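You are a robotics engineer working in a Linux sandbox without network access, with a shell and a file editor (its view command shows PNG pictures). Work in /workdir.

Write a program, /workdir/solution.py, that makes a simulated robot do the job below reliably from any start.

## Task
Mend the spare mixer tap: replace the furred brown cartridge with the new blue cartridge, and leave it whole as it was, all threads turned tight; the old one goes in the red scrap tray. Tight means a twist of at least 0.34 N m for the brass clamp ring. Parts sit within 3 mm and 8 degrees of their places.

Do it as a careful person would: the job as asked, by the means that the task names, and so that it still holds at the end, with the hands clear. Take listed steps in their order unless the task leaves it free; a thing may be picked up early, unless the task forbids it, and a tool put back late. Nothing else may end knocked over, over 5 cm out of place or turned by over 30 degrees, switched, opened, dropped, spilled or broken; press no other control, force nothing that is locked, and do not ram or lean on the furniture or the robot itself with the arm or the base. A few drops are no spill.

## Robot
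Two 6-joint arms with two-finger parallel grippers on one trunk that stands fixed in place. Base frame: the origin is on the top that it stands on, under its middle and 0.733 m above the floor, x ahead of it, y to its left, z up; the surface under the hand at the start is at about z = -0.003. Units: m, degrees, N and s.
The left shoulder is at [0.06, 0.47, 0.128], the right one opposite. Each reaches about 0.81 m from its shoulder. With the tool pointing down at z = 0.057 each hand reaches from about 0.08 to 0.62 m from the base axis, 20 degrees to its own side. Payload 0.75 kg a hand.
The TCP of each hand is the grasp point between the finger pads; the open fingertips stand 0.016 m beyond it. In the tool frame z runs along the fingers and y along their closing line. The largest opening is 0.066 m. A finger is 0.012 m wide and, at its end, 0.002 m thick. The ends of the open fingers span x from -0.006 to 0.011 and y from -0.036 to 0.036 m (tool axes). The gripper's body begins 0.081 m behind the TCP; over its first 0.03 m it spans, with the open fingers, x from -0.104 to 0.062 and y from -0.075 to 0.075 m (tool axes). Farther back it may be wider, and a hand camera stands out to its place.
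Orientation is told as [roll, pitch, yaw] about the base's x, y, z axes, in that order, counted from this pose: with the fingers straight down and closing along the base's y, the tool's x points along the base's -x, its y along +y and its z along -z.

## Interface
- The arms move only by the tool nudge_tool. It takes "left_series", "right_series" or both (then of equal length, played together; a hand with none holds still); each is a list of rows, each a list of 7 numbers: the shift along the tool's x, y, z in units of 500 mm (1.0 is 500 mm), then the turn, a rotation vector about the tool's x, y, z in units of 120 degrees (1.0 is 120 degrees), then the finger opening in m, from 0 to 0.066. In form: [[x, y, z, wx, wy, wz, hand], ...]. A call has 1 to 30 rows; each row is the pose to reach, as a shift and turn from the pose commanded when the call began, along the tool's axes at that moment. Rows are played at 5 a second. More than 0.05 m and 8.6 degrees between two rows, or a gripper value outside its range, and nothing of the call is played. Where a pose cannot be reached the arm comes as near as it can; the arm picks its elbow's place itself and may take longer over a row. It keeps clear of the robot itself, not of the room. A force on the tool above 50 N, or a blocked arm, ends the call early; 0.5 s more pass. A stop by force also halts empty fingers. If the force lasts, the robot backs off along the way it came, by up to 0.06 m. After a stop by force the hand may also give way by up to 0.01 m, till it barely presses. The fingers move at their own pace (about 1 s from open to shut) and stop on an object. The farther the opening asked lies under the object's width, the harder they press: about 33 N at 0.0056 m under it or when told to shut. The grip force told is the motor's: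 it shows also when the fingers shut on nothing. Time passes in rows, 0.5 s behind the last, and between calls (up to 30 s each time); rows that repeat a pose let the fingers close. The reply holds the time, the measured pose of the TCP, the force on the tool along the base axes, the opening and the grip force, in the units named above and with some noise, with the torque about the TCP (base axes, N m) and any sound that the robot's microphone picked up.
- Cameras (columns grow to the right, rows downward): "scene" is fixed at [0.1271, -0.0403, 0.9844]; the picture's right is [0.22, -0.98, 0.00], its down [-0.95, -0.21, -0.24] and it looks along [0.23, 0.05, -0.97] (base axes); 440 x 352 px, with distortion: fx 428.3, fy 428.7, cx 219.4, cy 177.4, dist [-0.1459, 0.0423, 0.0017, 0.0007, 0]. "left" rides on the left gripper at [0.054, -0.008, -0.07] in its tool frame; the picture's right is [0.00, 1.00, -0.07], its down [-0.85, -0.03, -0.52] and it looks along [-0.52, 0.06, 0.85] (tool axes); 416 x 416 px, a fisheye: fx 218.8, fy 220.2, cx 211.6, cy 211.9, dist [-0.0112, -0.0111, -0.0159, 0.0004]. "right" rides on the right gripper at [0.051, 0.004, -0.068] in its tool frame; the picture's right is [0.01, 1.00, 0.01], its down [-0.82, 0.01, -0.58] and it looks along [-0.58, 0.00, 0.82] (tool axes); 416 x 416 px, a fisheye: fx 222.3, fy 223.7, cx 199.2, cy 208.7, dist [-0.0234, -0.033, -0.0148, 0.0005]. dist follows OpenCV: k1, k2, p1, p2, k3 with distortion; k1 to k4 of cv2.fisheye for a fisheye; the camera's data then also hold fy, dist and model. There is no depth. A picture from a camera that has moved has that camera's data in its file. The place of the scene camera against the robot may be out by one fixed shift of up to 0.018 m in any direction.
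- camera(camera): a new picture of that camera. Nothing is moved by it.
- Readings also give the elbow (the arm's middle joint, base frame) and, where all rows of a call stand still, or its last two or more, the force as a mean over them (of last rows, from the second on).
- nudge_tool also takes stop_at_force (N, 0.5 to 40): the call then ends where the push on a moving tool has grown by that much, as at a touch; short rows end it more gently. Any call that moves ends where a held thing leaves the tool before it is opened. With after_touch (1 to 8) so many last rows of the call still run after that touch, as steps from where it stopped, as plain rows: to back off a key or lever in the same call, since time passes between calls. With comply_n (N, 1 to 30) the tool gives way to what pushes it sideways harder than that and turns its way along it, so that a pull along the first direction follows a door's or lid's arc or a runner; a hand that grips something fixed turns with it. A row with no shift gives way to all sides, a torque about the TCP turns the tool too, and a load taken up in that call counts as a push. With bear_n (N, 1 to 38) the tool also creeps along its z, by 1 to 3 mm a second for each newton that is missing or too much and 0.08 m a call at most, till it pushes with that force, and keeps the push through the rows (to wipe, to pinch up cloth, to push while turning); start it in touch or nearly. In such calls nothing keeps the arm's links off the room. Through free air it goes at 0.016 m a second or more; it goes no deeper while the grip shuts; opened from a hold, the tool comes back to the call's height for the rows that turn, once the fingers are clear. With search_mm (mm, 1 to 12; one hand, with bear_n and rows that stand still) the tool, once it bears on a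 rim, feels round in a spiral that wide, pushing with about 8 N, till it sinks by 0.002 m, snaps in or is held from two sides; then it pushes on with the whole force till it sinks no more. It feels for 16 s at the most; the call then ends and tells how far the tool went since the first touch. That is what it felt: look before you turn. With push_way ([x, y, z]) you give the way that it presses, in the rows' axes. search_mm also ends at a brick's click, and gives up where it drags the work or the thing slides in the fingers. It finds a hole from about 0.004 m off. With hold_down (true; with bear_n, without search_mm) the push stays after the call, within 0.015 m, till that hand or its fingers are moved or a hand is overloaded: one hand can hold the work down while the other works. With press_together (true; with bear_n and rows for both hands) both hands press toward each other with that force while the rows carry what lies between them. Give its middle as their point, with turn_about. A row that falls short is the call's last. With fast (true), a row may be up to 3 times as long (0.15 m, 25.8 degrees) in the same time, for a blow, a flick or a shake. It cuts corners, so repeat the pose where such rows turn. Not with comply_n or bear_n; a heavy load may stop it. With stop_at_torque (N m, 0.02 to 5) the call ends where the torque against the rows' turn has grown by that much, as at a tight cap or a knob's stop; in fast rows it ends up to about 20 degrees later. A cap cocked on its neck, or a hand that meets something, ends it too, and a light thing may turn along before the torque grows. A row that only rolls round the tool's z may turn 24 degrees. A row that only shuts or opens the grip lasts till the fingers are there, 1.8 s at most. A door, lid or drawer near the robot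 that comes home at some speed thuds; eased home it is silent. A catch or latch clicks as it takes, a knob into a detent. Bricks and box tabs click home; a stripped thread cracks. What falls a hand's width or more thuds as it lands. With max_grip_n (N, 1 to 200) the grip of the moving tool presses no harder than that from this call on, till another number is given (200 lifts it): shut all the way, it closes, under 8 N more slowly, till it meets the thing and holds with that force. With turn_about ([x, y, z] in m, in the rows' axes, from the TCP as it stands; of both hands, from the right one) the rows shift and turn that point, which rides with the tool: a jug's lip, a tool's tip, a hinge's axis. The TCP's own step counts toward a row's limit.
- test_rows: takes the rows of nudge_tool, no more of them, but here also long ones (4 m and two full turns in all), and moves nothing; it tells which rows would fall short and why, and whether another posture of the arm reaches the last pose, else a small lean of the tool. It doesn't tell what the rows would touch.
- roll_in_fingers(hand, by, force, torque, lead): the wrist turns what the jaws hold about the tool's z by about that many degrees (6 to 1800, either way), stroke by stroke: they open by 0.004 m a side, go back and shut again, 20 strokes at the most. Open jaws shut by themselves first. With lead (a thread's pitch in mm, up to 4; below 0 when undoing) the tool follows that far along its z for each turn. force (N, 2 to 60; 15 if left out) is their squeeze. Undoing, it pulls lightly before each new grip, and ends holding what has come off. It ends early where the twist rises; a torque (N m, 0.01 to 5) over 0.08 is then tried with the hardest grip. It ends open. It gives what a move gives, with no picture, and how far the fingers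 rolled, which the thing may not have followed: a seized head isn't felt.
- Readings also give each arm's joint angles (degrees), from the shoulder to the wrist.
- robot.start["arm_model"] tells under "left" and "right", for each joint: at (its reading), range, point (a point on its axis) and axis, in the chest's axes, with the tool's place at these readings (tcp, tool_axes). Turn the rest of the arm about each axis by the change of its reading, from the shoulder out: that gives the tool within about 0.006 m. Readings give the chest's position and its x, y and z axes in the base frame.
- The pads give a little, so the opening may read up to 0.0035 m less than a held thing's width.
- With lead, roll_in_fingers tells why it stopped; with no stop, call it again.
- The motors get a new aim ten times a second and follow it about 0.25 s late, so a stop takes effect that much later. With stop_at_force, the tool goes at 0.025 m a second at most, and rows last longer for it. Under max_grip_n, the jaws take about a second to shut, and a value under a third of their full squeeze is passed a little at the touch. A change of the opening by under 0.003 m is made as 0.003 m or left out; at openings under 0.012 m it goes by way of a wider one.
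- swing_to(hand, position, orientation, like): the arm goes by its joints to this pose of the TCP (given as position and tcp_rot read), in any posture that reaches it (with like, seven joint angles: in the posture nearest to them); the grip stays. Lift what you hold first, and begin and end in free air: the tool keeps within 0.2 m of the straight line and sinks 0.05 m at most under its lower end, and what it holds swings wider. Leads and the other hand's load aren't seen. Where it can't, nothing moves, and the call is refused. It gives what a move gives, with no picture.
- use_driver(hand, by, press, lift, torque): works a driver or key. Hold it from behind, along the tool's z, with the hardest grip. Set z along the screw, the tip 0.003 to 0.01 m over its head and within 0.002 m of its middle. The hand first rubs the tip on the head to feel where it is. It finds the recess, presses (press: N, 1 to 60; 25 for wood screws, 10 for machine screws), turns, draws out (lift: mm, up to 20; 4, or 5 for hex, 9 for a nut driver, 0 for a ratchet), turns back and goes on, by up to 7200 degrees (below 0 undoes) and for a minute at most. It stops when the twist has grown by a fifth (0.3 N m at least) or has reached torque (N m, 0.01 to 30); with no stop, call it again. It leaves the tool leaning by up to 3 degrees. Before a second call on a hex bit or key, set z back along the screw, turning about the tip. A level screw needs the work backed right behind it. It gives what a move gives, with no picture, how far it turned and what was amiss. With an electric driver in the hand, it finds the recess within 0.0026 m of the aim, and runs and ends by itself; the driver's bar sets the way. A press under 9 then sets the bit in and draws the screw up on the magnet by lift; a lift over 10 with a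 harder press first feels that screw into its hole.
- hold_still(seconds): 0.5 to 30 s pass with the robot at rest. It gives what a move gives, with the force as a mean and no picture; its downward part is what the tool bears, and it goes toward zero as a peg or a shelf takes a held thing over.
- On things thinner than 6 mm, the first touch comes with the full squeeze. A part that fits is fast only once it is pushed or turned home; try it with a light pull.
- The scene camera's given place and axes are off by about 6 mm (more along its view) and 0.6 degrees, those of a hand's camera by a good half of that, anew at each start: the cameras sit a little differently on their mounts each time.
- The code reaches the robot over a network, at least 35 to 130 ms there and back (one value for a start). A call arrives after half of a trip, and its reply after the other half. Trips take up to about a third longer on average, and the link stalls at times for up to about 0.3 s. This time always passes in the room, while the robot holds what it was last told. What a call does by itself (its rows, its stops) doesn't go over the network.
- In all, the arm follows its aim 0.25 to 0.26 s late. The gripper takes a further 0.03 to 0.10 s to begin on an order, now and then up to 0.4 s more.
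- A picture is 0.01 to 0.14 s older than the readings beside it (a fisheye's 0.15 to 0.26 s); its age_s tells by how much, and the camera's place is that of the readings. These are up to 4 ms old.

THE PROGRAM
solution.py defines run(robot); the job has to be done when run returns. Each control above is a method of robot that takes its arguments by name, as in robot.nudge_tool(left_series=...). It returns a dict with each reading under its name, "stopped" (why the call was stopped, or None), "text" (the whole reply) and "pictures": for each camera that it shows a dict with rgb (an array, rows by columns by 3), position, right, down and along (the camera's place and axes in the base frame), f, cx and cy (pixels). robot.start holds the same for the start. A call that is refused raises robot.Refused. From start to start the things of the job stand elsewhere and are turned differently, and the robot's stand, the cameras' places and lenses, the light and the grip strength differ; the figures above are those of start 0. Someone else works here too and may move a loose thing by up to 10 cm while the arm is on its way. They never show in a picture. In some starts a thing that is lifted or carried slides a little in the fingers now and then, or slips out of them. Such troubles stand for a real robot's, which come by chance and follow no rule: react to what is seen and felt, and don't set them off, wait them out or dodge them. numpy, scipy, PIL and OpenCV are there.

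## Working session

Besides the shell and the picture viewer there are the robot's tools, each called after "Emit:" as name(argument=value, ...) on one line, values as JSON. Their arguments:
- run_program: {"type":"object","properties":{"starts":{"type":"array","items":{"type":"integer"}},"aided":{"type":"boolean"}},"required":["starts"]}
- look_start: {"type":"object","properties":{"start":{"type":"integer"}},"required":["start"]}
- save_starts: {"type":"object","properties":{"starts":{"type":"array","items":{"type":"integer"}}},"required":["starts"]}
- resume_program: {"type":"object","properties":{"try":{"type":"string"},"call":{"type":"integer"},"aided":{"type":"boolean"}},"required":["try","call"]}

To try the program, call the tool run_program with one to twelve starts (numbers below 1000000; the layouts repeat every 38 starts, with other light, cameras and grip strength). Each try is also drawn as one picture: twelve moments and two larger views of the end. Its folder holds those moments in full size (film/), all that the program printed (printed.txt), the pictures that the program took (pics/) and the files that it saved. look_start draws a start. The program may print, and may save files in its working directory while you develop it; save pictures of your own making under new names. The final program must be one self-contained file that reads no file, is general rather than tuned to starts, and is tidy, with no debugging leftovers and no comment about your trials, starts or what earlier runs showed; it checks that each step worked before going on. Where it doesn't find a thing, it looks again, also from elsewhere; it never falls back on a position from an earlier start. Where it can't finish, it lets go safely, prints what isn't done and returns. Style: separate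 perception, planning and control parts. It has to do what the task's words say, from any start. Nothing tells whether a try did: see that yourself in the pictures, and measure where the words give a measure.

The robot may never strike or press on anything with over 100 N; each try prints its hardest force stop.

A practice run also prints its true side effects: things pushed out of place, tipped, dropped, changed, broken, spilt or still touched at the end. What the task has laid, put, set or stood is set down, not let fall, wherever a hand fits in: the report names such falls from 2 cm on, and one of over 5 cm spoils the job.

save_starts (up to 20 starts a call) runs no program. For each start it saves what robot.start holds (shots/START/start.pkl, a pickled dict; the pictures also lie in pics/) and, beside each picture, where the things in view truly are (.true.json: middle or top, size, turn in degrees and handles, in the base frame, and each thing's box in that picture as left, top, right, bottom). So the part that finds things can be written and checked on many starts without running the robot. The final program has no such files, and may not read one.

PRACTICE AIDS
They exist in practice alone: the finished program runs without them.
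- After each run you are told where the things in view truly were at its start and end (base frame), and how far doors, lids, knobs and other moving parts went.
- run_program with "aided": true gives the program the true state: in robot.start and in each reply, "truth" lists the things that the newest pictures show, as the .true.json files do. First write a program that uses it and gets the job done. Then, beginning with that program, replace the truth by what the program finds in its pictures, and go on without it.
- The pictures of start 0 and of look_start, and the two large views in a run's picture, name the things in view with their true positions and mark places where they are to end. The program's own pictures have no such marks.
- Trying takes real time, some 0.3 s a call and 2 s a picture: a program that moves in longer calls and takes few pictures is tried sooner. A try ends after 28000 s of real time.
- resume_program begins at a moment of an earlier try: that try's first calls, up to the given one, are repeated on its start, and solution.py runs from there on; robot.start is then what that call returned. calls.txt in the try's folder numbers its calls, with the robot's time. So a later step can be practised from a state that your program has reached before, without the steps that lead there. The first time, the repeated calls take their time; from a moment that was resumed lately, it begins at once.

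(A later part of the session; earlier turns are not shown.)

```bash
cd /workdir && cat src/c_scene.py src/d_parts.py
```

```text
# ======================================================================================
# Perception: the board and the tap
# ======================================================================================

def rectangle_edges(pose, sides, height, count=40):
    """Points, tangents and outward normals round a level rectangle."""
    tangents = np.roll(SIDE_NORMALS, -1, axis=0)
    points = [SIDE_NORMALS[k] * sides[k] + height * UP
              + np.linspace(3 * MM - sides[k - 1], sides[(k + 1) % 4] - 3 * MM, count)[:, None] * tangents[k]
              for k in range(4)]
    return (pose(np.vstack(points)), np.repeat(tangents, count, 0) @ pose.R.T,
            np.repeat(SIDE_NORMALS, count, 0) @ pose.R.T)


@dataclass
class Scene:
    """What is known of the work. The tap's frame stands on the board, with the spout along -x."""
    tap: Pose
    scale: float = 1.0
    board: Pose = None
    board_sides: np.ndarray = None
    tray: Pose = None
    tray_sides: np.ndarray = None
    fitted: list = field(default_factory=lambda: [OLD, RING, COVER, LEVER])
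    loose: dict = field(default_factory=dict)

    @property
    def level(self):
        return self.tap.p[2]

    def without(self, part):
        return replace(self, fitted=[other for other in self.fitted if other is not part],
                       loose={other: pose for other, pose in self.loose.items() if other is not part})

    def placed(self, pieces, pose):
        return [pose(piece * self.scale) for piece in pieces]

    def on_axis(self, nominal_height):
        return self.tap.raised(nominal_height * self.scale)

    def tap_pieces(self):
        pieces = self.placed(TAP_BODY, self.tap)
        for part in self.fitted:
            pieces += self.placed(part.pieces, self.on_axis(part.seat))
        return pieces

    def loose_pieces(self):
        return [piece for part, pose in self.loose.items() for piece in self.placed(part.pieces, pose)]

    def tray_pieces(self):
        if self.tray is None:
            return []
        return [np.vstack([rectangle_edges(self.tray, self.tray_sides, z, 4)[0] for z in (0, TRAY_RIM)])]

    def board_points(self):
        if self.board is None:
            return self.tap(flat_grid(np.linspace(-0.17, 0.1, 30), np.linspace(-0.26, 0.26, 50))).reshape(-1, 3)
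        ahead, left, behind, right = self.board_sides
        return self.board(flat_grid(np.linspace(-behind, ahead, 30), np.linspace(-right, left, 60))).reshape(-1, 3)

    def board_margin(self, points):
        """How far inside the board's edge the points lie."""
        return (self.board_sides - self.board.inverse(points) @ SIDE_NORMALS.T).min(-1)

    def edges(self, change=np.zeros(8)):
        """Edges of the bare board (round the plate first) with the way into it, after a trial change."""
        tap = self.tap.moved([*change[:2], 0], change[2] * UP)
        plate = rectangle_edges(tap, PLATE_SIDES * self.scale, PLATE_TOP * self.scale)
        if self.board is None:
            return plate
        points, tangents, outward = rectangle_edges(self.board.moved(rotation=change[3] * UP),
                                                    self.board_sides + change[4:], 0)
        return tuple(map(np.vstack, zip(plate, (points, tangents, -outward))))

    def apply(self, change):
        self.tap = self.tap.moved([*change[:2], 0], change[2] * UP)
        if self.board is not None:
            self.board = self.board.moved(rotation=change[3] * UP)
            self.board_sides = self.board_sides + change[4:]


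def adjust(scene, views, reaches, camera_doubt, tap_doubt=(1e-6, 1e-4), board_doubt=(1e-6, 1e-4)):
    """Fit the cameras, the tap and the board to the edges seen; each doubt is (metres, degrees).

    Returns how many points of the plate's and of the board's edge were in view and how many fit.
    """
    doubt = np.r_[[tap_doubt[0]] * 2, np.radians([tap_doubt[1], board_doubt[1]]), [board_doubt[0]] * 4,
                  np.tile(np.repeat([camera_doubt[0], np.radians(camera_doubt[1])], 3), len(views))]
    total = np.zeros(len(doubt))
    for reach in reaches:
        matches = []
        for view in views:
            hidden = view.hidden | view.cover(scene.tap_pieces() + scene.loose_pieces() + scene.tray_pieces())
            pixels, normals = edge_normals(view, *scene.edges())
            in_view = sample(~ndimage.maximum_filter(hidden, 9, cval=True, mode="constant"), pixels[None])[0] > 0.99
            matches.append((in_view, normals, *find_edges(view, view.off_board, hidden, pixels, normals, reach)))

        def gaps(x):
            points = scene.edges(x[:8])[0]
            return np.array([((view.project(points, view.pose.moved(c[:3], c[3:])) - pixels) * normals).sum(1)
                             for view, c, (_, normals, _, pixels) in zip(views, x[8:].reshape(-1, 6), matches)])

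        found = np.array([match[2] for match in matches])
        change = np.zeros(len(doubt))
        start = gaps(change)[found]
        slopes = np.array([(gaps(step)[found] - start) / 1e-6 for step in 1e-6 * np.eye(len(doubt))]).T
        for softness in np.geomspace(reach, max(0.5, reach / 8), 8):
            weights = 2 / (1 + ((start + slopes @ change) / softness) ** 2)
            change = -np.linalg.solve(slopes.T * weights @ slopes + np.diag(doubt ** -2.0),
                                      slopes.T * weights @ start + total / doubt ** 2)
        fits = found & (np.abs(gaps(change)) < 1)
        total += change
        scene.apply(change[:8])
        for view, c in zip(views, change[8:].reshape(-1, 6)):
            view.pose = view.pose.moved(c[:3], c[3:])
    in_view = np.array([match[0] for match in matches]) | fits
    return [flags.reshape(len(views), -1, 160).sum((0, 2)) for flags in (in_view, fits)]


def search_plate(view, level, scales):
    """The tap's pose and scale from the plate-shaped gap in the board's colour."""
    cell = 4 * MM
    span = np.arange(-100, 101) * cell
    stencil = flat_grid(span[65:-65], span[65:-65])
    spout = (stencil[..., 0] < 0) & (np.abs(stencil[..., 1]) < 20 * MM)
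    best = (-np.inf, None, None)
    for yaw in range(-45, 46, 3):
        points = upright([0.35, 0, level + PLATE_TOP], yaw)(flat_grid(span, span))
        votes = view.board_votes(points) * sample(~view.red, view.project(points))
        for scale in scales:
            outside = (stencil @ SIDE_NORMALS.T - PLATE_SIDES * scale).max(-1)
            rim, band = (outside < 0) & (outside > -16 * MM), (outside > 0) & (outside < 16 * MM) & ~spout
            template = band / band.sum() - 0.7 * rim / rim.sum() - 0.5 * (outside < 0) / (outside < 0).sum()
            scores = cv2.filter2D(votes, -1, template, borderType=cv2.BORDER_CONSTANT)
            if scores.max() > best[0]:
                x, y, _ = points.reshape(-1, 3)[scores.argmax()]
                best = (scores.max(), upright([x, y, level], yaw), scale)
    return best[1:]


def search_board(scene, views):
    """Set the board's rectangle roughly, from views that are placed against the tap."""
    xs, ys = np.arange(-0.28, 0.28, 4 * MM), np.arange(-0.42, 0.42, 4 * MM)
    best = -np.inf
    for yaw in range(-30, 31, 2):
        board = upright(scene.tap.p, scene.tap.yaw + yaw)
        votes = np.clip(sum(np.maximum(view.board_votes(board(flat_grid(xs, ys))), -0.5) for view in views), -1, 1)
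        rows, columns = slice(len(xs) // 2 - 30, len(xs) // 2 + 15), None
        for _ in range(2):
            columns = widest_run(votes[rows].sum(0), 45)
            rows = widest_run(votes[:, columns].sum(1), 15)
        if votes[rows, columns].sum() > best:
            best = votes[rows, columns].sum()
            scene.board = board
            scene.board_sides = np.array([xs[rows][-1], ys[columns][-1], -xs[rows][0], -ys[columns][0]]) + 2 * MM


def widest_run(profile, least):
    """The stretch with the largest sum that reaches at least so far to both sides of the middle."""
    low, high = len(profile) // 2 - least, len(profile) // 2 + least
    return slice(low - np.argmax(np.cumsum(profile[low::-1])), high + np.argmax(np.cumsum(profile[high:])) + 1)


def register(view):
    """Place a view against a tap of nominal size at the origin; returns the plate's rough middle, or None."""
    view.learn_board_colour(flat_grid(np.linspace(0.2, 0.42, 30), np.linspace(-0.25, 0.25, 60)).reshape(-1, 3))
    scene = Scene(*search_plate(view, 0.0, (0.86, 0.93, 1.0, 1.07, 1.14)))
    view.learn_board_colour(scene.board_points())
    in_view, fits = adjust(scene, [view], (8, 5, 3), camera_doubt=(0.02, 3))
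    relative = scene.tap.inverse @ view.pose
    view.pose = Pose(relative.R, relative.p / scene.scale)
    return scene.tap(PLATE.mean(0)) if fits[0] >= max(45, 0.55 * in_view[0]) else None


def survey(shots):
    """Build the scene from registered views, given as (view, arm, joints, camera mount).

    The cameras' travel gives its scale, and the same fit gives the arms' errors.
    """
    views = [shot[0] for shot in shots]
    arms = list(dict.fromkeys(shot[1] for shot in shots))
    scene = Scene(Pose())
    search_board(scene, views)
    adjust(scene, views, (12, 8, 5, 3), camera_doubt=(0.02, 3), board_doubt=(0.02, 3))

    def misfit(x):
        scene.tap, scene.scale = upright(x[:3], x[3]), x[4]
        terms = []
        for arm, errors in zip(arms, x[5:].reshape(-1, 9)):
            arm.errors = errors
            terms.append(errors / np.r_[np.radians([1, 1, 1, 2, 2, 4]), [3 * MM] * 3])
        for view, arm, joints, mount in shots:
            seen = scene.tap @ Pose(view.pose.R, view.pose.p * scene.scale)
            terms.append(seen.gap(arm.true_pose(joints) @ mount) / np.repeat([MM, np.radians(0.4)], 3))
        return np.concatenate(terms)

    x = np.r_[0.35, 0, 0, 0, 1, np.zeros(9 * len(arms))]
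    for loss in ("soft_l1", "cauchy"):
        x = least_squares(misfit, x, loss=loss, f_scale=2, x_scale="jac").x
    strays = np.linalg.norm(misfit(x)[9 * len(arms):].reshape(-1, 6), axis=1)
    if strays.max() > 6:
        if len(shots) < 7:
            raise Failure("the views of the tap do not agree")
        return survey([shot for shot, stray in zip(shots, strays) if stray < strays.max()])
    scene.board = scene.tap @ scene.board
    scene.board_sides = scene.board_sides * scene.scale
    for view in views:
        view.pose = scene.tap @ Pose(view.pose.R, view.pose.p * scene.scale)
    return scene


def track(scene, view):
    """Correct a view's pose, and the tap's if it has slid; tells whether the tap was seen well."""
    believed, tap = view.pose, scene.tap
    view.learn_board_colour(scene.board_points())
    for attempt in range(3):
        view.pose, scene.tap = believed, tap
        if attempt == 2:
            scene.tap = search_plate(view, scene.level, [scene.scale])[0]
        in_view, fits = adjust(scene, [view], (22, 10, 5, 3) if attempt else (8, 4, 3),
                               camera_doubt=(4 * MM, 1.0) if attempt else (1.5 * MM, 0.3),
                               tap_doubt=(10 * MM, 5) if attempt else (0.7 * MM, 0.5))
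        if in_view[0] < 45:
            scene.tap = tap
            return False
        if fits[0] >= 0.6 * in_view[0]:
            return True
    view.pose, scene.tap = believed, tap
    return False


# ======================================================================================
# Perception: loose and held parts
# ======================================================================================

JUST_SEEN, CLEARLY_SEEN = 0.3, 0.42      # shares of a part's outline


def edge_field(view):
    """Per pixel, the edge's normal at twice its angle; the length is near 1 on a clear edge."""
    smooth = cv2.GaussianBlur(np.sqrt(view.rgb + 10), (0, 0), 0.8)
    gradient = cv2.Scharr(smooth, -1, 1, 0) / 32 + 1j * cv2.Scharr(smooth, -1, 0, 1) / 32
    doubled = (gradient ** 2).sum(-1)
    strength = np.sqrt(np.abs(doubled)).astype(np.float32) + 1e-6
    doubled /= strength * (cv2.dilate(strength, np.ones((5, 5))) + 0.25)
    return np.stack([doubled.real, doubled.imag], -1).astype(np.float32)


def outline(view, part, scale, pose):
    """The visible points of a part's outline, and their normals as edge_field gives them."""
    shapes = [pose(shape * scale) for shape in part.pieces + part.marks]
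    spacing = np.clip(0.25 / np.linalg.norm(pose.p - view.pose.p), 1.2, 3)
    points, normals = [], []
    for k, shape in enumerate(shapes):
        pixels = view.project(shape)
        corners = cv2.convexHull(pixels.astype(np.float32), returnPoints=False)[:, 0]
        corners = np.r_[corners, corners[0]]
        run = np.r_[0, np.cumsum(flat_length(np.diff(pixels[corners], axis=0)))]
        here, ahead = (np.stack([np.interp(np.arange(0, run[-1] - 0.5, spacing) + step, run, values)
                                 for values in shape[corners].T], 1) for step in (0, 0.5))
        pixels = view.project(here)
        doubled = -(unit(view.project(ahead) - pixels) @ [1, 1j]) ** 2
        in_front = view.cover(shapes[k + 1:len(part.pieces)], 0)
        visible = sample(~(view.hidden | in_front), pixels[None])[0] > 0.99
        points.append(here[visible])
        normals.append(np.stack([doubled.real, doubled.imag], 1)[visible])
    return np.vstack(points), np.vstack(normals)


def evolve(score, spread, size=80, rounds=30):
    """Differential evolution: the change with the highest score, sought about this widely."""
    chance = np.random.default_rng(0)
    crowd = chance.normal(size=(15 * size, len(spread))) * spread * chance.uniform(0.2, 1.3, (15 * size, 1))
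    scores = score(crowd)
    crowd, scores = crowd[np.argsort(scores)[-size:]], np.sort(scores)[-size:]
    for _ in range(rounds):
        leaders = crowd[chance.choice(np.argsort(scores)[-size // 5:], size)]
        steps = leaders - crowd + chance.permutation(crowd) - chance.permutation(crowd)
        trials = crowd + chance.uniform(0.1, 0.9, (size, 1)) * steps
        results = score(trials)
        crowd[results > scores] = trials[results > scores]
        scores = np.maximum(scores, results)
    return crowd[np.argmax(scores)]


def fit_outline(view, part, scale, pose, doubt, frame=None):
    """Move a part's pose to where its outline shows; returns it with the share of outline seen.

    The doubt gives the likely shifts (mm) and turns (degrees) along and about the axes of `frame`.
    """
    frame = frame or pose
    doubt = np.r_[MM * np.array(doubt[:3]), np.radians(doubt[3:])] + 1e-9
    edges, total = edge_field(view), np.zeros(6)
    for blur, share in ((1.2, 1), (0.1, 0.3)):
        points, normals = outline(view, part, scale, pose)
        if len(points) < 25:
            return pose, 0.0
        points, blurred = frame.inverse(points), cv2.GaussianBlur(edges, (0, 0), blur)

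        def seen(changes):
            turned = points @ Rotation.from_rotvec(-changes[:, 3:]).as_matrix()
            pixels = view.project(turned + changes[:, None, :3], frame.inverse @ view.pose)
            return (sample(blurred, pixels) * normals).sum(-1).mean(-1)

        change = evolve(lambda x: seen(x) - 0.004 * (((total + x) / doubt) ** 2).sum(1), share * doubt)
        total += change
        pose = frame @ Pose().moved(change[:3], change[3:]) @ frame.inverse @ pose
    return pose, seen(change[None])[0]


def blobs(mask, least):
    labels, count = ndimage.label(mask)
    return [blob for blob in (labels == k for k in range(1, count + 1)) if blob.sum() >= least]


def board_grid(scene, beyond, cell):
    ahead, left, behind, right = scene.board_sides + beyond
    return scene.board(flat_grid(np.arange(-behind, ahead, cell), np.arange(-right, left, cell)))


def standing_guesses(scene, view, part):
    """Poses at which a part may stand, from patches that are neither board nor a known thing."""
    cell = 2 * MM
    points = board_grid(scene, 40 * MM if part is NEW else -2 * MM, cell)
    if part is NEW:
        mask, height = view.blue, 16 * MM
    else:
        known = (scene.tap_pieces() + scene.placed([PLATE], scene.tap)
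                 + scene.without(part).loose_pieces() + scene.tray_pieces())
        mask, height = (view.off_board > 1.2) & ~view.cover(known, 3), 0.8 * part.height
    mask = sample(mask & ~view.hidden, view.project(points + height * UP)) > 0.5
    guesses = []
    for blob in blobs(ndimage.binary_fill_holes(ndimage.binary_closing(mask)), 50):
        depth = ndimage.distance_transform_edt(blob)
        middle, hub = points[blob].mean(0), points[depth > 0.9 * depth.max()].mean(0)
        if part is NEW:
            guesses.append(upright(middle, 0))
        elif depth.max() * cell > 0.5 * part.radius:
            guesses.append(upright(hub, np.degrees(np.arctan2(*(hub - middle)[1::-1]))))
    return guesses


def find_standing(scene, view, part):
    """The pose of a part that stands on the board, or None."""
    def fit(pose, spread):
        twist = {NEW: 25, LEVER: 2 * spread}.get(part, 0)
        return fit_outline(view, part, scene.scale, upright([*pose.p[:2], scene.level], pose.yaw),
                           (spread, spread, 1.5, 0.5, 0.5, twist))

    fits = [fit(scene.loose[part], 2.5)] if part in scene.loose else []
    if not fits or fits[0][1] < CLEARLY_SEEN:
        fits += [fit(fit(guess, 5)[0], 1.5) for guess in standing_guesses(scene, view, part)]
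    pose, share = max(fits, key=lambda result: result[1], default=(None, 0))
    return pose if share >= JUST_SEEN else None


def with_slot_known(view, scale, pose):
    """A cartridge's pose, which its square stem leaves open by a quarter turn, settled by its key slot."""
    camera = pose.inverse(view.pose.p)
    facing = pose @ Pose(turn("z", 90 * np.round(np.arctan2(camera[1], camera[0]) / (np.pi / 2))))

    def colour(angles, heights):
        points = np.vstack([block([14.9], [0], heights) @ turn("z", angle) for angle in angles])
        return sample(view.rgb, view.project(facing(points * scale))[None])[0].mean(0)

    beside, low = (-22, -17, 17, 22), (0.5, 1.5, 2.5, 3.5)
    contrast = colour(beside, (-5, -4)) - colour(beside, (6, 7))
    notch = (colour((-4, 0, 4), low) - colour(beside, low)) @ contrast / (contrast @ contrast + 1)
    return facing @ Pose(turn("z", 90 if notch > 0.15 else 0))


def find_tray(scene, view):
    """The red tray's pose and half sides, or None if it is not wholly in view."""
    cell = 3 * MM
    points = board_grid(scene, 0.1, cell)
    inside = np.all([sample(view.red & ~view.hidden, view.project(points + z * UP)) > 0.5
                     for z in (TRAY_FLOOR, TRAY_RIM)], axis=0)
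    for blob in blobs(ndimage.binary_fill_holes(inside), 500):
        middle, size, yaw = cv2.minAreaRect((points[blob][:, :2] / MM).astype(np.float32))
        if 65 < min(size) and 85 < max(size) < 140 and blob.sum() * (cell / MM) ** 2 > 0.85 * np.prod(size):
            return upright([*MM * np.array(middle), scene.level], yaw), MM * np.tile(size, 2) / 2 + 1.5 * cell
    return None


def measure_held(view, part, scale, tool, believed):
    """A held part's pose in the tool's frame, with the share of its outline seen."""
    pads = tool @ Pose(p=PAD_MIDDLE)
    twist = 3 if part in (OLD, NEW, LEVER) else 0
    pose, share = fit_outline(view, part, scale, tool @ believed, (2.5, 0.6, 3, 0.7, 4, twist), pads)
    pose, share = fit_outline(view, part, scale, pose, (1, 0.4, 1, 0.5, 2, twist / 2), pads)
    return tool.inverse @ pose, share
```

```bash
cd /workdir && cat src/e_plan.py src/f_hand.py
```

```text
# ======================================================================================
# Planning
# ======================================================================================

HEADROOM = 28 * MM
LEAST_ELBOW_BEND = np.radians(33)


def tool_axes(yaw, lean=0):
    """Fingers down, turned by yaw, then leant about their closing line so that they point ahead."""
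    return turn("z", yaw) @ turn("y", -lean) @ DOWNWARD


def grasp_pose(scene, part, position, yaw, lean=0):
    """The tool's pose for holding an upright part whose underside is at this position."""
    tool = Pose(tool_axes(yaw, lean))
    return Pose(tool.R, position - np.r_[tool(PAD_MIDDLE)[:2], tool(FINGERTIPS)[:, 2].min() - part.tips * scene.scale])


def opening_for(scene, part):
    return min(FULL_OPENING, 2 * part.radius * scene.scale + 20 * MM)


def travel_level(scene):
    """The height above which fingertips and held parts pass over everything on the board."""
    return max(piece[:, 2].max() for piece in scene.tap_pieces()) + HEADROOM


def within_reach(arm, pose):
    joints = arm.joints_for(pose)
    return joints is not None and joints[Arm.ELBOW] > LEAST_ELBOW_BEND


def least_lean(scene, arm, part, position, yaw):
    """The smallest lean with which a part can be taken at this place, or None."""
    leans = range(0, 46, 3)
    return next((lean for lean in leans if within_reach(arm, grasp_pose(scene, part, position, yaw, lean))), None)


def tap_grasp(scene, arm, part):
    """Yaw and lean of the tool for taking a part off the tap or fitting it."""
    direction = arm.bearing(scene.tap.p)[1]
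    seat = scene.on_axis(part.seat).p
    options = []
    for limit in (0, 15) if part is LEVER else (0, 30, 90):
        yaw = scene.tap.yaw + np.clip(direction - scene.tap.yaw, -limit, limit)
        lean = least_lean(scene, arm, part, seat, yaw)
        if lean is not None:
            options.append((yaw, lean))
    if not options:
        raise Failure(f"the {part.name} is out of reach")
    return min(options, key=lambda option: option[1])


def cloud(pieces, count):
    """Points spread over convex pieces."""
    chance = np.random.default_rng(0)
    ends = np.concatenate([chance.choice(piece, (count, 2)) for piece in pieces])
    return ends[:, 0] + chance.beta(0.5, 0.5, (len(ends), 1)) * (ends[:, 1] - ends[:, 0])


def obstacles(scene, but):
    """All things but one, as a function that tells how far a set of points keeps from them."""
    rise, along = np.meshgrid(np.arange(0, 0.28, 0.01), np.arange(-0.35, 0.35, 0.01))
    leaflet = np.stack([scene.board_sides[0] + 20 * MM + 0.6 * rise, along, rise], -1).reshape(-1, 3)
    others = scene.without(but)
    pieces = others.tap_pieces() + others.loose_pieces() + scene.tray_pieces() + scene.placed([PLATE], scene.tap)
    tree = cKDTree(np.vstack([cloud(pieces, 1000), scene.board(leaflet)]))
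    return lambda points, enough: min(enough, tree.query(points, distance_upper_bound=enough)[0].min())


def gripper_points(scene, part):
    return cloud(finger_pieces(opening_for(scene, part)) + GRIPPER_BODY, 40)


def board_grasp(scene, arm, part, least):
    """Yaw and lean (at least `least`) of the tool for taking a part that stands on the board."""
    pose = scene.loose[part]
    room, gripper = obstacles(scene, part), gripper_points(scene, part)
    if part is LEVER:
        yaws = [wrap(pose.yaw + tap_grasp(scene, arm, part)[0] - scene.tap.yaw)]
    elif part is NEW:
        yaws = [wrap(pose.yaw, 90) + face + off for face in (-90, 0, 90) for off in (-12, 0, 12)]
    else:
        yaws = range(-105, 106, 15)
    options = []
    for yaw in yaws:
        lean = least_lean(scene, arm, part, pose.p, yaw)
        if lean is not None:
            lean = max(lean, least)
            clear = room(grasp_pose(scene, part, pose.p, yaw, lean)(gripper), 18 * MM)
            options.append((clear / MM - 0.01 * abs(yaw) - 0.2 * lean, yaw, lean))
    if not options:
        raise Failure(f"the {part.name} is out of reach")
    return max(options)[1:]


def parking_place(scene, arm, part, in_hand):
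    """A free place on the board for a held part: the part's pose there."""
    room, tool = obstacles(scene, part), in_hand.inverse
    gripper, body = tool(gripper_points(scene, part)), cloud(scene.placed(part.pieces, Pose()), 60)
    spots = board_grid(scene, -part.radius - 12 * MM, 12 * MM).reshape(-1, 3)
    options = []
    for spot in spots:
        distance = arm.bearing(spot)[0]
        if not 0.24 < distance < 0.6 or flat_length(spot) < 0.2 or room([spot], 35 * MM) < 35 * MM:
            continue
        for yaw in (0, -30, 30, -60, 60):
            pose = upright(spot, yaw - tool.yaw)
            clear = min(room(pose(body), 35 * MM), 2 * room(pose(gripper), 20 * MM))
            merit = (clear + 0.2 * min(scene.board_margin(spot), 55 * MM) - 0.02 * flat_length(spot - scene.tap.p)
                     - 0.1 * max(0, distance - 0.48) - 0.02 * MM * abs(yaw))
            options.append((merit, pose))
    for _, pose in sorted(options, key=lambda option: -option[0]):
        if within_reach(arm, pose @ tool):
            return pose
    raise Failure(f"there is no free place for the {part.name}")


def is_free(scene, part, place):
    return obstacles(scene, part)(cloud(scene.placed(part.pieces, place), 60), 12 * MM) >= 12 * MM


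def tray_place(scene, arm, position, in_hand):
    """The held part's pose on the tray's floor, with the hand pointing away from its shoulder."""
    return upright([*position[:2], scene.level + TRAY_FLOOR], arm.bearing(position)[1] - in_hand.inverse.yaw)


def viewpoint(arm, place, height, aside=0, roll=0):
    """A pose this high above a place, and as nearly over it as can be, that points the tool at it."""
    frame = upright(place, arm.bearing(place)[1])
    for back in np.arange(0, 0.3, 0.02):
        slant = np.degrees([-np.arctan2(back, height), -np.arctan2(aside, np.hypot(back, height))])
        pose = frame @ Pose(turn("YXZ", [*slant, roll]) @ DOWNWARD, [-back, aside, height])
        if within_reach(arm, pose):
            return pose
    raise Failure("a place cannot be looked at")


# ======================================================================================
# Control
# ======================================================================================

TOUCH = 4.5       # N beyond friction that count as a contact


class Hand:
    """Moves one arm and its gripper.

    The joints are springs with friction: each stands still while its command leads its reading
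    by an angle within its slack. Fine moves up and down are made by the shoulder with the elbow
    at rest, so they run true, and the shoulder's lead beyond its slack gauges the force.
    """
    SLACK = np.radians([[-0.25, -0.2, -0.8, -0.2, -0.15, -0.25], [0.15, 0.2, 0.05, 0.2, 0.25, 0.25]])
    SHOULDER_SAG = np.radians([4.5, 1.0])                   # per metre of reach
    SHOULDER_STIFFNESS = 260                                # N m per radian
    SWEEP = np.array([2, 2, 1.3, 1, 1, 1])                  # how much each joint's turn fills a row
    STEERING = np.radians([0.55, 0, 0, 0.9, 0.8, 1.0])      # the most lead that steering builds up

    def __init__(self, robot, side):
        self.robot, self.side, self.arm = robot, side, Arm(robot.start, side)
        self.outward = 1 if side == "left" else -1
        self.extra_slack = np.zeros(2)
        self.held = self.in_hand = self.grip_width = self.sound = None
        self.read(robot.start)
        self.command, self.opening = self.joints, FULL_OPENING
        self.mount = self.pose.inverse @ View(robot.start["pictures"][side]).read

    @property
    def pose(self):
        return self.arm.true_pose(self.joints)

    @property
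    def part_pose(self):
        return self.pose @ self.in_hand

    @property
    def tip(self):
        """The point of the tool that is steered: a held part's underside, else the fingers' end."""
        return self.in_hand.p if self.held else FINGERTIPS.mean(0)

    @property
    def lead(self):
        return self.command - self.joints

    def height_above(self, goal):
        return self.pose(self.tip)[2] - goal(self.tip)[2]

    def slack(self, joints):
        """Each joint's lead when it turns backward (first row) and forward, which lowers the hand."""
        slack, reach = self.SLACK.copy(), self.arm.bearing(self.arm.true_pose(joints).p)[0]
        slack[:, Arm.SHOULDER] += self.extra_slack - self.SHOULDER_SAG * min(reach, 0.56)
        return slack

    # ---- Calls to the robot

    def read(self, reply):
        tool = Pose(turn("xyz", reply[f"{self.side}_tcp_rot"]) @ DOWNWARD, reply[f"{self.side}_position"])
        rounded = np.radians(reply[f"{self.side}_joint angles"])[Arm.JOINTS]
        joints = self.arm.solve(tool, rounded)
        self.joints = rounded if joints is None else joints
        self.width = reply[f"{self.side}_gripper_width"]
        self.twist = abs(reply[f"{self.side}_ft_torque"][2])
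        self.stopped = reply["stopped"]
        if self.stopped:
            self.command = self.joints
        self.sound = [self.sound, *re.findall("snap|pop", str(reply.get("heard")))][-1]
        if self.held and (self.width < self.grip_width - 4 * MM or "left the tool" in str(self.stopped)):
            part, self.held = self.held, None
            raise Dropped(f"the {part.name} slipped out of the fingers")

    def picture(self):
        self.read(self.robot.hold_still(seconds=0.5))
        view = View(self.robot.camera(camera=self.side)["pictures"][self.side])
        view.pose = self.pose @ self.mount
        view.hidden |= view.cover([self.pose(piece) for piece in finger_pieces(self.width + 2 * MM)], 0)
        return view

    def aim(self, lead):
        """Command the joints to these angles ahead of their readings."""
        self.command = self.joints + lead
        pose = self.arm.chain(self.command)[0]
        self.read(self.robot.swing_to(
            hand=self.side, position=pose.p.tolist(), like=np.insert(np.degrees(self.command), 2, 0).tolist(),
            orientation=Rotation.from_matrix(pose.R @ DOWNWARD).as_euler("xyz", degrees=True).tolist()))

    def play(self, commands, **options):
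        """Run through joint commands, five a second; tells whether that went without a stop."""
        for first in range(0, len(commands), 30):
            origin, batch = self.arm.chain(self.command)[0].inverse, commands[first:first + 30]
            steps = [origin @ self.arm.chain(joints)[0] for joints in batch]
            rows = [np.r_[step.p / 0.5, np.degrees(rotvec(step.R)) / 120, self.opening].tolist() for step in steps]
            self.command = batch[-1]
            self.read(self.robot.nudge_tool(**{f"{self.side}_series": rows}, **options))
            if self.stopped:
                return False
        return True

    # ---- Moves through free air

    def over(self, goal, height):
        """The pose from which the shoulder alone lowers the tool by this much onto the goal."""
        joints = self.arm.joints_for(goal)
        if joints is None:
            raise Failure(f"a place is out of the {self.side} arm's reach")
        return self.arm.true_pose(self.arm.hinged(joints, goal.raised(height), self.tip))

    def move(self, goal):
        """Go to a pose along a straight line, to within some millimetres."""
        start, end = self.pose, self.arm.joints_for(goal)
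        if end is None:
            raise Failure(f"a place is out of the {self.side} arm's reach")
        travel = goal.p - start.p
        count = int(max(np.linalg.norm(travel) / (25 * MM), np.degrees(np.abs(end - self.joints).sum()) / 7)) + 1
        last, lead, commands = self.joints, self.slack(self.joints).mean(0), [self.command]
        for share in np.arange(1, count + 1) / count:
            between = self.joints + share * (end - self.joints)
            joints = self.arm.joints_for(Pose(self.arm.true_pose(between).R, start.p + share * travel), between)
            if joints is None or np.abs(joints - between).max() > 0.5:
                joints = between
            backward, forward = self.slack(joints)
            moves = np.abs(joints - last) > 0.1 * (forward - backward)
            lead = np.where(moves, np.where(joints > last, forward, backward), lead)
            last = np.where(moves, joints, last)
            rows = int(np.degrees(np.abs(last + lead - commands[-1]) @ self.SWEEP) / 8.5) + 1
            commands += list(np.linspace(commands[-1], last + lead, rows + 1)[1:])
        if not self.play(commands[1:] + commands[-1:]):
            raise Failure(f"the {self.side} arm was stopped")

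    # ---- Fine moves

    def relax(self):
        self.aim(self.slack(self.joints).mean(0))

    def steered(self, error):
        """Leads that work off a joint error sideways and leave the shoulder and the elbow at ease."""
        limit = self.STEERING + np.abs(error)
        return np.where(self.STEERING > 0, np.clip(self.lead + 0.7 * error, -limit, limit),
                        self.slack(self.joints).mean(0))

    def settle(self, goal, tolerance):
        """Work the tip sideways till it is this nearly in line with its place at the goal."""
        for _ in range(15):
            error = self.arm.hinged(self.joints, goal.raised(self.height_above(goal)), self.tip) - self.joints
            if flat_length(goal(self.tip) - self.pose(self.tip)) < tolerance and np.abs(error).max() < np.radians(0.8):
                return
            self.aim(self.steered(error))

    def slide(self, goal, step, force=TOUCH, until=lambda: False):
        """Go straight up or down in steps; tells whether that ended before this force was met."""
        down = int(self.height_above(goal) > 0)
        way, excess, drift = 2 * down - 1, -np.radians(0.2), [self.extra_slack[down]] * 2
        for _ in range(90):
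            left = way * self.height_above(goal)
            if left < 0.7 * MM or until():
                return True
            advance = np.clip(left, 1.5 * MM, step)
            error = self.arm.hinged(self.joints, goal.raised(way * (left - advance)), self.tip) - self.joints
            levers = -self.arm.chain(self.joints)[1][2]
            lead = self.steered(error)
            lead[Arm.SHOULDER] = self.slack(self.joints)[down, Arm.SHOULDER] + way * excess + error[Arm.SHOULDER]
            lead[Arm.ELBOW] += way * max(excess, 0) * levers[Arm.ELBOW] / levers[Arm.SHOULDER]
            self.aim(lead)
            excess = way * (self.lead - self.slack(self.joints)[down])[Arm.SHOULDER]
            if left - way * self.height_above(goal) > 0.6 * advance and excess < np.radians(0.7):
                drift.append(np.clip(self.extra_slack[down] + way * excess, *np.radians([-0.7, 0.7])))
                excess -= way * (np.median(drift[-7:]) - self.extra_slack[down])
                self.extra_slack[down] = np.median(drift[-7:])
            elif self.stopped or self.SHOULDER_STIFFNESS * excess / max(levers[Arm.SHOULDER], 0.45) > force:
                break
        return False

    def home_in(self, goal):
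        if abs(self.height_above(goal)) > 1.5 * MM:
            self.slide(goal, 2 * MM)
        self.settle(goal, 0.5 * MM)

    def press(self, force, until=lambda: False):
        return self.slide(self.pose.raised(-25 * MM), 2 * MM, force, until)

    def roll(self, degrees, pace=20, **options):
        """Turn the wrist alone, anticlockwise from above, by `pace` degrees a row."""
        way = -np.sign(self.arm.axes[Arm.ROLL] @ self.arm.tool.R[:, 2]) * np.eye(6)[Arm.ROLL]
        angles = np.linspace(0, np.radians(degrees), int(np.ceil(abs(degrees) / pace)) + 1)[1:]
        return self.play([self.command + angle * way for angle in angles], **options)

    # ---- The fingers

    def set_fingers(self, opening):
        self.held = None
        self.relax()
        self.opening = opening
        self.play([self.command])

    def grip(self, part, pose, scale):
        """Shut the fingers on a part that has this pose; tells whether they found it."""
        self.set_fingers(0.0)
        if abs(self.width + MM - 2 * part.radius * scale) > 4 * MM:
            return False
        in_hand = self.pose.inverse @ pose
        self.held, self.in_hand, self.grip_width = part, Pose(in_hand.R, in_hand.p * [1, 0, 1]), self.width
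        return True
```

```bash
cd /workdir && cat src/g_job.py
```

```text
# ======================================================================================
# The job
# ======================================================================================

TRIES = 4
SURVEY_HEIGHT = 0.225
STROKE = 240
FIRM_TWIST, ENOUGH_TWIST = 0.62, 0.5      # N m at the wrist, of which its own friction takes about 0.1
RISE_PER_STROKE = 1 * MM
# Offsets at which a part is offered to the tap: x and y in mm, and the lever's yaw.
SEARCH_PATTERN = [(0, 0, 0), (0, 0, -3), (0, 0, 3), (1, 0, 0), (-1, 0, 0), (0, 1, 0), (0, -1, 0), (2, 0, -5),
                  (-2, 0, 5), (1.3, 1.3, 2), (-1.3, -1.3, -2), (1.3, -1.3, -2), (-1.3, 1.3, 2)]


class Job:
    def __init__(self, robot):
        self.left, self.right = self.hands = Hand(robot, "left"), Hand(robot, "right")
        self.scene = self.worker = self.active = self.left_at = None

    def steps(self):
        return [("look over the work", self.look_over),
                ("take off the lever", lambda: self.carry(self.worker, LEVER, self.park)),
                ("take off the cover", lambda: self.carry(self.worker, COVER, self.park)),
                ("undo the clamp ring", self.undo_ring),
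                ("lay the clamp ring aside", lambda: self.carry(self.worker, RING, self.park)),
                ("put the old cartridge in the tray", lambda: self.carry(self.right, OLD, self.scrap)),
                ("put in the new cartridge", lambda: self.carry(self.left, NEW, self.fit)),
                ("turn the new cartridge onto its key", self.key_cartridge),
                ("put on the clamp ring", lambda: self.carry(self.worker, RING, self.fit)),
                ("tighten the clamp ring", self.tighten_ring),
                ("put on the cover", lambda: self.carry(self.worker, COVER, self.fit)),
                ("put on the lever", lambda: self.carry(self.worker, LEVER, self.fit)),
                ("take the hands away", lambda: self.use(None))]

    # ---- Looking and getting about

    def look_over(self):
        """Find the tap, the board, the tray and the new cartridge."""
        shots, sightings = [], []
        for hand in self.hands:
            hand.relax()
            self.rest(hand)
        for hand in self.hands:
            self.use(hand)
            shots += self.take_survey_pictures(hand, sightings)
        self.scene = survey(shots)
        for view, *_ in shots:
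            self.update_loose_things(view)
        self.worker = min(self.hands, key=lambda hand: hand.arm.bearing(self.scene.tap.p)[0])

    def take_survey_pictures(self, hand, sightings):
        """Aim the camera at the tap from several sides, homing in on where it has been sighted."""
        shots, mounts = [], []
        for k, (aside, roll) in enumerate([(0, 0), (0.09, 0), (0, -100), (0, 100), (-0.09, 0)] * 3):
            target = np.median(sightings, axis=0) if sightings else np.array([0.32, (0, 0.12, -0.12)[k % 3], 0])
            hand.move(viewpoint(hand.arm, target, SURVEY_HEIGHT, aside, roll))
            view = hand.picture()
            mounts.append(hand.mount.gap(calibrate_mount(view, hand.mount, hand.width)))
            middle = register(view)
            if middle is not None:
                sightings.append(middle)
                if flat_length(middle - target) < 50 * MM:
                    shots.append((view, hand.arm, hand.joints))
            if len(shots) == 5:
                hand.mount = hand.mount.moved(*np.median(mounts, axis=0).reshape(2, 3))
                return [(*shot, hand.mount) for shot in shots]
        raise Failure("the tap was not found")

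    def look(self, hand):
        """Take a picture and correct from it where the hand is and how its part sits in it."""
        view = hand.picture()
        fingers = view.hidden
        if hand.held:
            in_hand, share = measure_held(view, hand.held, self.scene.scale, hand.pose, hand.in_hand)
            if share > JUST_SEEN:
                hand.in_hand = in_hand
            view.hidden = fingers | view.cover(self.scene.placed(hand.held.pieces, hand.part_pose), 3)
        track(self.scene, view)
        hand.arm.learn(hand.joints, view.pose @ hand.mount.inverse)
        return view

    def update_loose_things(self, view):
        self.scene.tray, self.scene.tray_sides = find_tray(self.scene, view) or (self.scene.tray, self.scene.tray_sides)
        if NEW not in self.scene.fitted and self.left.held is not NEW:
            pose = find_standing(self.scene, view, NEW)
            if pose:
                self.scene.loose[NEW] = pose

    def rest(self, hand):
        hand.move(Pose(tool_axes(-30 * hand.outward), [0.27, 0.36 * hand.outward, 0.29]))

    def use(self, hand):
        """Clear the work of the other hand."""
        if self.active not in (None, hand):
            self.rise(self.active)
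            self.rest(self.active)
        self.active = hand

    def lifted(self, hand, pose):
        """The pose above this one at which the fingers and their part pass over everything."""
        height = max(0, travel_level(self.scene) - pose(hand.tip)[2]) if self.scene else 0
        if height > 0.25 * hand.arm.bearing(pose.p)[0] and within_reach(hand.arm, pose.raised(height)):
            return pose.raised(height)
        return hand.over(pose, height)

    def rise(self, hand):
        above = self.lifted(hand, hand.pose)
        if hand.height_above(above) < -4 * MM:
            hand.move(above)

    def go_over(self, hand, pose):
        self.use(hand)
        self.rise(hand)
        hand.move(self.lifted(hand, pose))

    def line_up(self, hand, goal):
        """Hover over a goal on the tap; the goal is a function, as each picture may shift it."""
        for _ in range(3):
            aimed = goal()
            self.go_over(hand, aimed)
            self.look(hand)
            if np.linalg.norm(goal().p - aimed.p) < 4 * MM:
                break
        hand.settle(goal(), 1 * MM)

    def let_go(self, hand, part):
        """Open the fingers and draw them up off a part."""
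        hand.set_fingers(opening_for(self.scene, part))
        hand.slide(hand.pose.raised((part.height - part.tips) * self.scene.scale), 7 * MM, force=15)

    def inspect(self, hand, part, expected=Pose(p=2 * MM * UP)):
        """The pose in which a part on the tap is seen, counted from its seat, or None."""
        scene = self.scene
        seat, twist = scene.on_axis(part.seat), {LEVER: 5, SUNK: 12}.get(part, 0)
        doubt = (0.7, 0.7, 5, 1.5, 1.5, twist) if part is SUNK else (0.5, 0.5, 3, 0.7, 0.7, twist)
        pose, share = fit_outline(self.look(hand), part, scene.scale, seat @ expected, doubt)
        return seat.inverse @ pose if share > JUST_SEEN else None

    # ---- Taking and setting down

    def reach_round(self, hand, part, height, yaw, lean=0):
        """Bring the open fingers down on both sides of a part on the tap; tells whether they got there."""
        def goal():
            return grasp_pose(self.scene, part, self.scene.on_axis(height).p, yaw, lean)

        hand.set_fingers(FULL_OPENING)
        self.line_up(hand, goal)
        for above in (part.height - part.tips + 6 * MM, 0):
            if not hand.slide(goal().raised(above * self.scene.scale), 5 * MM, force=8):
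                return False
            self.look(hand)
            hand.settle(goal(), 0.6 * MM)
        return True

    def lift_off(self, hand):
        """Draw the held part gently up off the tap; tells whether it came."""
        start = hand.pose
        if not hand.slide(start.raised(hand.held.entry - hand.held.seat), 3 * MM, force=7):
            return False
        self.scene.fitted.remove(hand.held)
        hand.slide(self.lifted(hand, hand.pose), 5 * MM, force=15)
        self.look(hand)
        return True

    def take_from_tap(self, hand, part):
        """Work a part loose by short hard pulls, with a fresh grip for each, and lift it off."""
        scene, place = self.scene, Pose()
        yaw, lean = tap_grasp(scene, hand.arm, part)
        height = part.seat
        for _ in range(8 if self.reach_round(hand, part, height, yaw, lean) else 0):
            if part is OLD:
                place = self.inspect(hand, SUNK, place) or place
            if hand.grip(part, scene.on_axis(part.seat) @ place, scene.scale):
                hand.slide(hand.pose.raised(5 * MM), 3 * MM, force=45)
                if self.lift_off(hand):
                    return
                hand.press(1)
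            else:
                height += 2.5 * MM
            hand.set_fingers(FULL_OPENING)
            self.look(hand)
            hand.home_in(grasp_pose(scene, part, scene.on_axis(height).p, yaw, lean))
        self.let_go(hand, part)

    def seek(self, hand, part):
        """Find a part on the board, looking first where it was last seen."""
        scene = self.scene
        places = [scene.loose[part].p] if part in scene.loose else []
        places += list(scene.board([[x, hand.outward * y, 0] for x, y in ((0, 0.18), (-0.1, 0.14), (-0.05, 0))]))
        for place in places:
            self.go_over(hand, viewpoint(hand.arm, place, travel_level(scene) - scene.level + 16 * MM))
            view = self.look(hand)
            self.update_loose_things(view)
            pose = find_standing(scene, view, part)
            if pose:
                scene.loose[part] = pose
                return
        raise Failure(f"the {part.name} was not found")

    def take_from_board(self, hand, part):
        scene = self.scene

        def goal():
            return grasp_pose(scene, part, scene.loose[part].p, yaw, lean)

        def still_there():
            view = self.look(hand)
            pose = find_standing(scene, view, part)
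            if pose is None or flat_length(pose.p - scene.loose[part].p) > 15 * MM:
                return False
            scene.loose[part] = with_slot_known(view, scene.scale, pose) if part is NEW else pose
            return True

        hand.set_fingers(opening_for(scene, part))
        self.seek(hand, part)
        for _ in range(2):
            yaw, lean = board_grasp(scene, hand.arm, part, tap_grasp(scene, hand.arm, part)[1])
            if flat_length(goal().p - hand.pose.p) > 15 * MM or abs(wrap(yaw - hand.pose.yaw)) > 6:
                self.go_over(hand, goal())
                hand.move(hand.over(goal(), (part.height - part.tips) * scene.scale + 15 * MM))
            if not still_there():
                return
        hand.settle(goal(), 1 * MM)
        if not (hand.slide(goal(), 5 * MM, force=8) and still_there()):
            return
        hand.home_in(goal())
        if hand.grip(part, scene.loose[part], scene.scale):
            del scene.loose[part]
        else:
            self.let_go(hand, part)

    def set_down(self, hand, place):
        """Lower the held part till it stands at a place, and let go; returns its pose."""
        part = hand.held
        hand.move(hand.over(place @ hand.in_hand.inverse, 30 * MM))
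        self.look(hand)
        goal = place @ hand.in_hand.inverse
        hand.settle(goal, 3 * MM)
        hand.slide(goal.raised(-15 * MM), 3 * MM)
        pose = hand.part_pose
        if abs(pose.p[2] - place.p[2]) > 6 * MM:
            self.rise(hand)
            return None
        self.let_go(hand, part)
        return upright([*pose.p[:2], place.p[2]], pose.yaw)

    def park(self, hand):
        scene, part = self.scene, hand.held
        for _ in range(2):
            place = parking_place(scene, hand.arm, part, hand.in_hand)
            self.go_over(hand, place @ hand.in_hand.inverse)
            self.update_loose_things(self.look(hand))
            if is_free(scene, part, place):
                pose = self.set_down(hand, place)
                if pose:
                    scene.loose[part] = pose
                    return True
        return False

    def scrap(self, hand):
        scene = self.scene
        for _ in range(3):
            before = scene.tray.p if scene.tray else scene.board([0.02, -0.2, 0])
            self.go_over(hand, tray_place(scene, hand.arm, before, hand.in_hand) @ hand.in_hand.inverse)
            self.update_loose_things(self.look(hand))
            if scene.tray and flat_length(scene.tray.p - before) < 10 * MM:
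                return bool(self.set_down(hand, tray_place(scene, hand.arm, scene.tray.p, hand.in_hand)))
        return False

    def carry(self, hand, part, deliver):
        """Take a part from wherever it is and deliver it, starting again after a mishap."""
        for _ in range(TRIES):
            try:
                if hand.held is None:
                    (self.take_from_tap if part in self.scene.fitted else self.take_from_board)(hand, part)
                if hand.held and deliver(hand):
                    return
            except Dropped as mishap:
                print(f"Note: {mishap}.")
                hand.set_fingers(FULL_OPENING)
        raise Failure(f"the {part.name} could not be brought to its place")

    # ---- Work on the tap

    def fit(self, hand):
        """Lower the held part onto the tap, feeling for the way in, and press it home."""
        scene, part = self.scene, hand.held
        tool_yaw = tap_grasp(scene, hand.arm, part)[0]

        def goal(height=part.seat, offset=(0, 0, 0)):
            tool = hand.in_hand.inverse
            yaw = scene.tap.yaw + offset[2] if part is LEVER else tool_yaw - tool.yaw
            return upright(scene.tap([offset[0] * MM, offset[1] * MM, height * scene.scale]), yaw) @ tool

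        self.line_up(hand, goal)
        hand.sound = None
        for offset in SEARCH_PATTERN:
            hand.slide(goal(part.entry + 8 * MM), 4 * MM, force=8)
            self.look(hand)
            hand.settle(goal(part.entry, offset), 0.4 * MM)
            hand.slide(goal(part.seat - 5 * MM, offset), 2 * MM)
            if hand.height_above(goal(part.inside)) < 0:
                break
        else:
            return False
        if part in (COVER, LEVER):
            hand.press(34, until=lambda: hand.sound == "snap")
        if part is NEW:
            hand.press(9)
        scene.fitted.append(part)
        self.left_at = scene.on_axis(part.seat).inverse @ hand.part_pose
        self.let_go(hand, part)
        self.inspect(hand, SUNK if part is NEW else part, self.left_at)
        return True

    def face_tap(self, hand, part, height):
        """Bring the open fingers round a part with the wrist on the tap's axis."""
        if not any(self.reach_round(hand, part, height, hand.arm.bearing(self.scene.tap.p)[1]) for _ in range(TRIES)):
            raise Failure(f"the fingers do not get round the {part.name}")

    def regrip(self, hand, part, height, angle):
        """Turn the open fingers to this angle from their middle and shut them on a part on the tap."""
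        scene = self.scene
        middle = hand.arm.bearing(scene.tap.p)[1]
        hand.set_fingers(FULL_OPENING)
        hand.roll(angle - wrap(hand.pose.yaw - middle))
        self.look(hand)
        hand.home_in(Pose(tool_axes(middle + angle), scene.on_axis(height + part.tips).p + FINGERTIPS[0, 2] * UP))
        if not hand.grip(part, scene.on_axis(height), scene.scale):
            raise Failure(f"the fingers did not find the {part.name}")

    def crack_ring(self, hand):
        """Loosen the held ring, bearing down so that the tap stays put."""
        for force in (12, 25, 40):
            before = self.scene.tap.yaw
            hand.press(force)
            hand.roll(24, pace=4)
            hand.relax()
            self.look(hand)
            if self.scene.tap.yaw - before < 6:
                return
            hand.roll(before - self.scene.tap.yaw, pace=4)
        raise Failure("the clamp ring does not come loose")

    def undo_ring(self):
        hand = self.worker
        self.face_tap(hand, RING, RING.seat + RISE_PER_STROKE)
        for stroke in range(1, 13):
            risen = min(stroke * RISE_PER_STROKE, RING_TRAVEL)
            self.regrip(hand, RING, RING.seat + risen, -STROKE / 2)
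            if stroke == 1:
                self.crack_ring(hand)
            hand.roll(STROKE)
            if risen == RING_TRAVEL and self.lift_off(hand):
                return
        raise Failure("the clamp ring does not come off its thread")

    def tighten_ring(self):
        hand, force = self.worker, 5
        self.face_tap(hand, RING, RING.seat + RING_TRAVEL)
        for stroke in range(12):
            self.regrip(hand, RING, RING.seat + max(RING_TRAVEL - stroke * RISE_PER_STROKE, 2 * MM), STROKE / 2)
            before = self.scene.tap.yaw
            if stroke == 0:
                hand.press(2)
            if not hand.roll(-STROKE, pace=12 if stroke < 3 else 4, stop_at_torque=0.2):
                if self.nip_up(hand, force):
                    self.let_go(hand, RING)
                    self.inspect(hand, RING)
                    return
                self.look(hand)
                if self.scene.tap.yaw < before - 3:
                    force += 10
        raise Failure("the clamp ring does not get tight")

    def nip_up(self, hand, force):
        """Turn the held ring on by small steps, bearing down; tells whether it became tight."""
        hand.press(force)
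        twists = []
        while len(twists) < 10 and max(twists, default=0) < FIRM_TWIST:
            hand.roll(-1.5)
            twists.append(hand.twist)
        return max(twists) >= FIRM_TWIST or sorted(twists)[-3] >= ENOUGH_TWIST

    def key_cartridge(self):
        """Turn the new cartridge till its slot lies over the key in the bore, and press it home."""
        hand, scale, seen = self.worker, self.scene.scale, self.left_at
        self.face_tap(hand, SUNK, SUNK.seat + seen.p[2] / scale)
        for aim in (0, 0, 4, -4, 90, 90, 94, 86, 0, 8, -8):
            seen = self.inspect(hand, SUNK, seen) or seen
            angle = wrap(aim - seen.yaw, 180)
            if abs(angle) > 1.5:
                self.regrip(hand, SUNK, SUNK.seat + seen.p[2] / scale, -angle)
                hand.roll(angle, pace=6)
                hand.set_fingers(FULL_OPENING)
                seen = upright(seen.p, seen.yaw + angle)
                seen = self.inspect(hand, SUNK, seen) or seen
                if abs(wrap(aim - seen.yaw, 180)) > 2.5 and abs(angle) > 10:
                    continue
            self.regrip(hand, COLLAR, SUNK.seat + seen.p[2] / scale, 0)
            hand.press(34)
            hand.set_fingers(FULL_OPENING)
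            seen = self.inspect(hand, SUNK, upright([0, 0, 0], seen.yaw)) or seen
            if seen.p[2] < KEY_HEIGHT / 2:
                return self.let_go(hand, SUNK)
        raise Failure("the new cartridge does not find its key")

    def give_up(self):
        """Put down whatever is held and take the hands away."""
        hand = self.active
        if hand.held:
            self.park(hand)
        self.use(None)


def run(robot):
    job = Job(robot)
    steps = job.steps()
    for done, (_, step) in enumerate(steps):
        try:
            step()
        except (Failure, robot.Refused) as trouble:
            print(f"Stopped because {trouble}. Not done: {', '.join(name for name, _ in steps[done:])}.")
            job.give_up()
            return
    print("The cartridge is replaced and the tap is whole again.")
```

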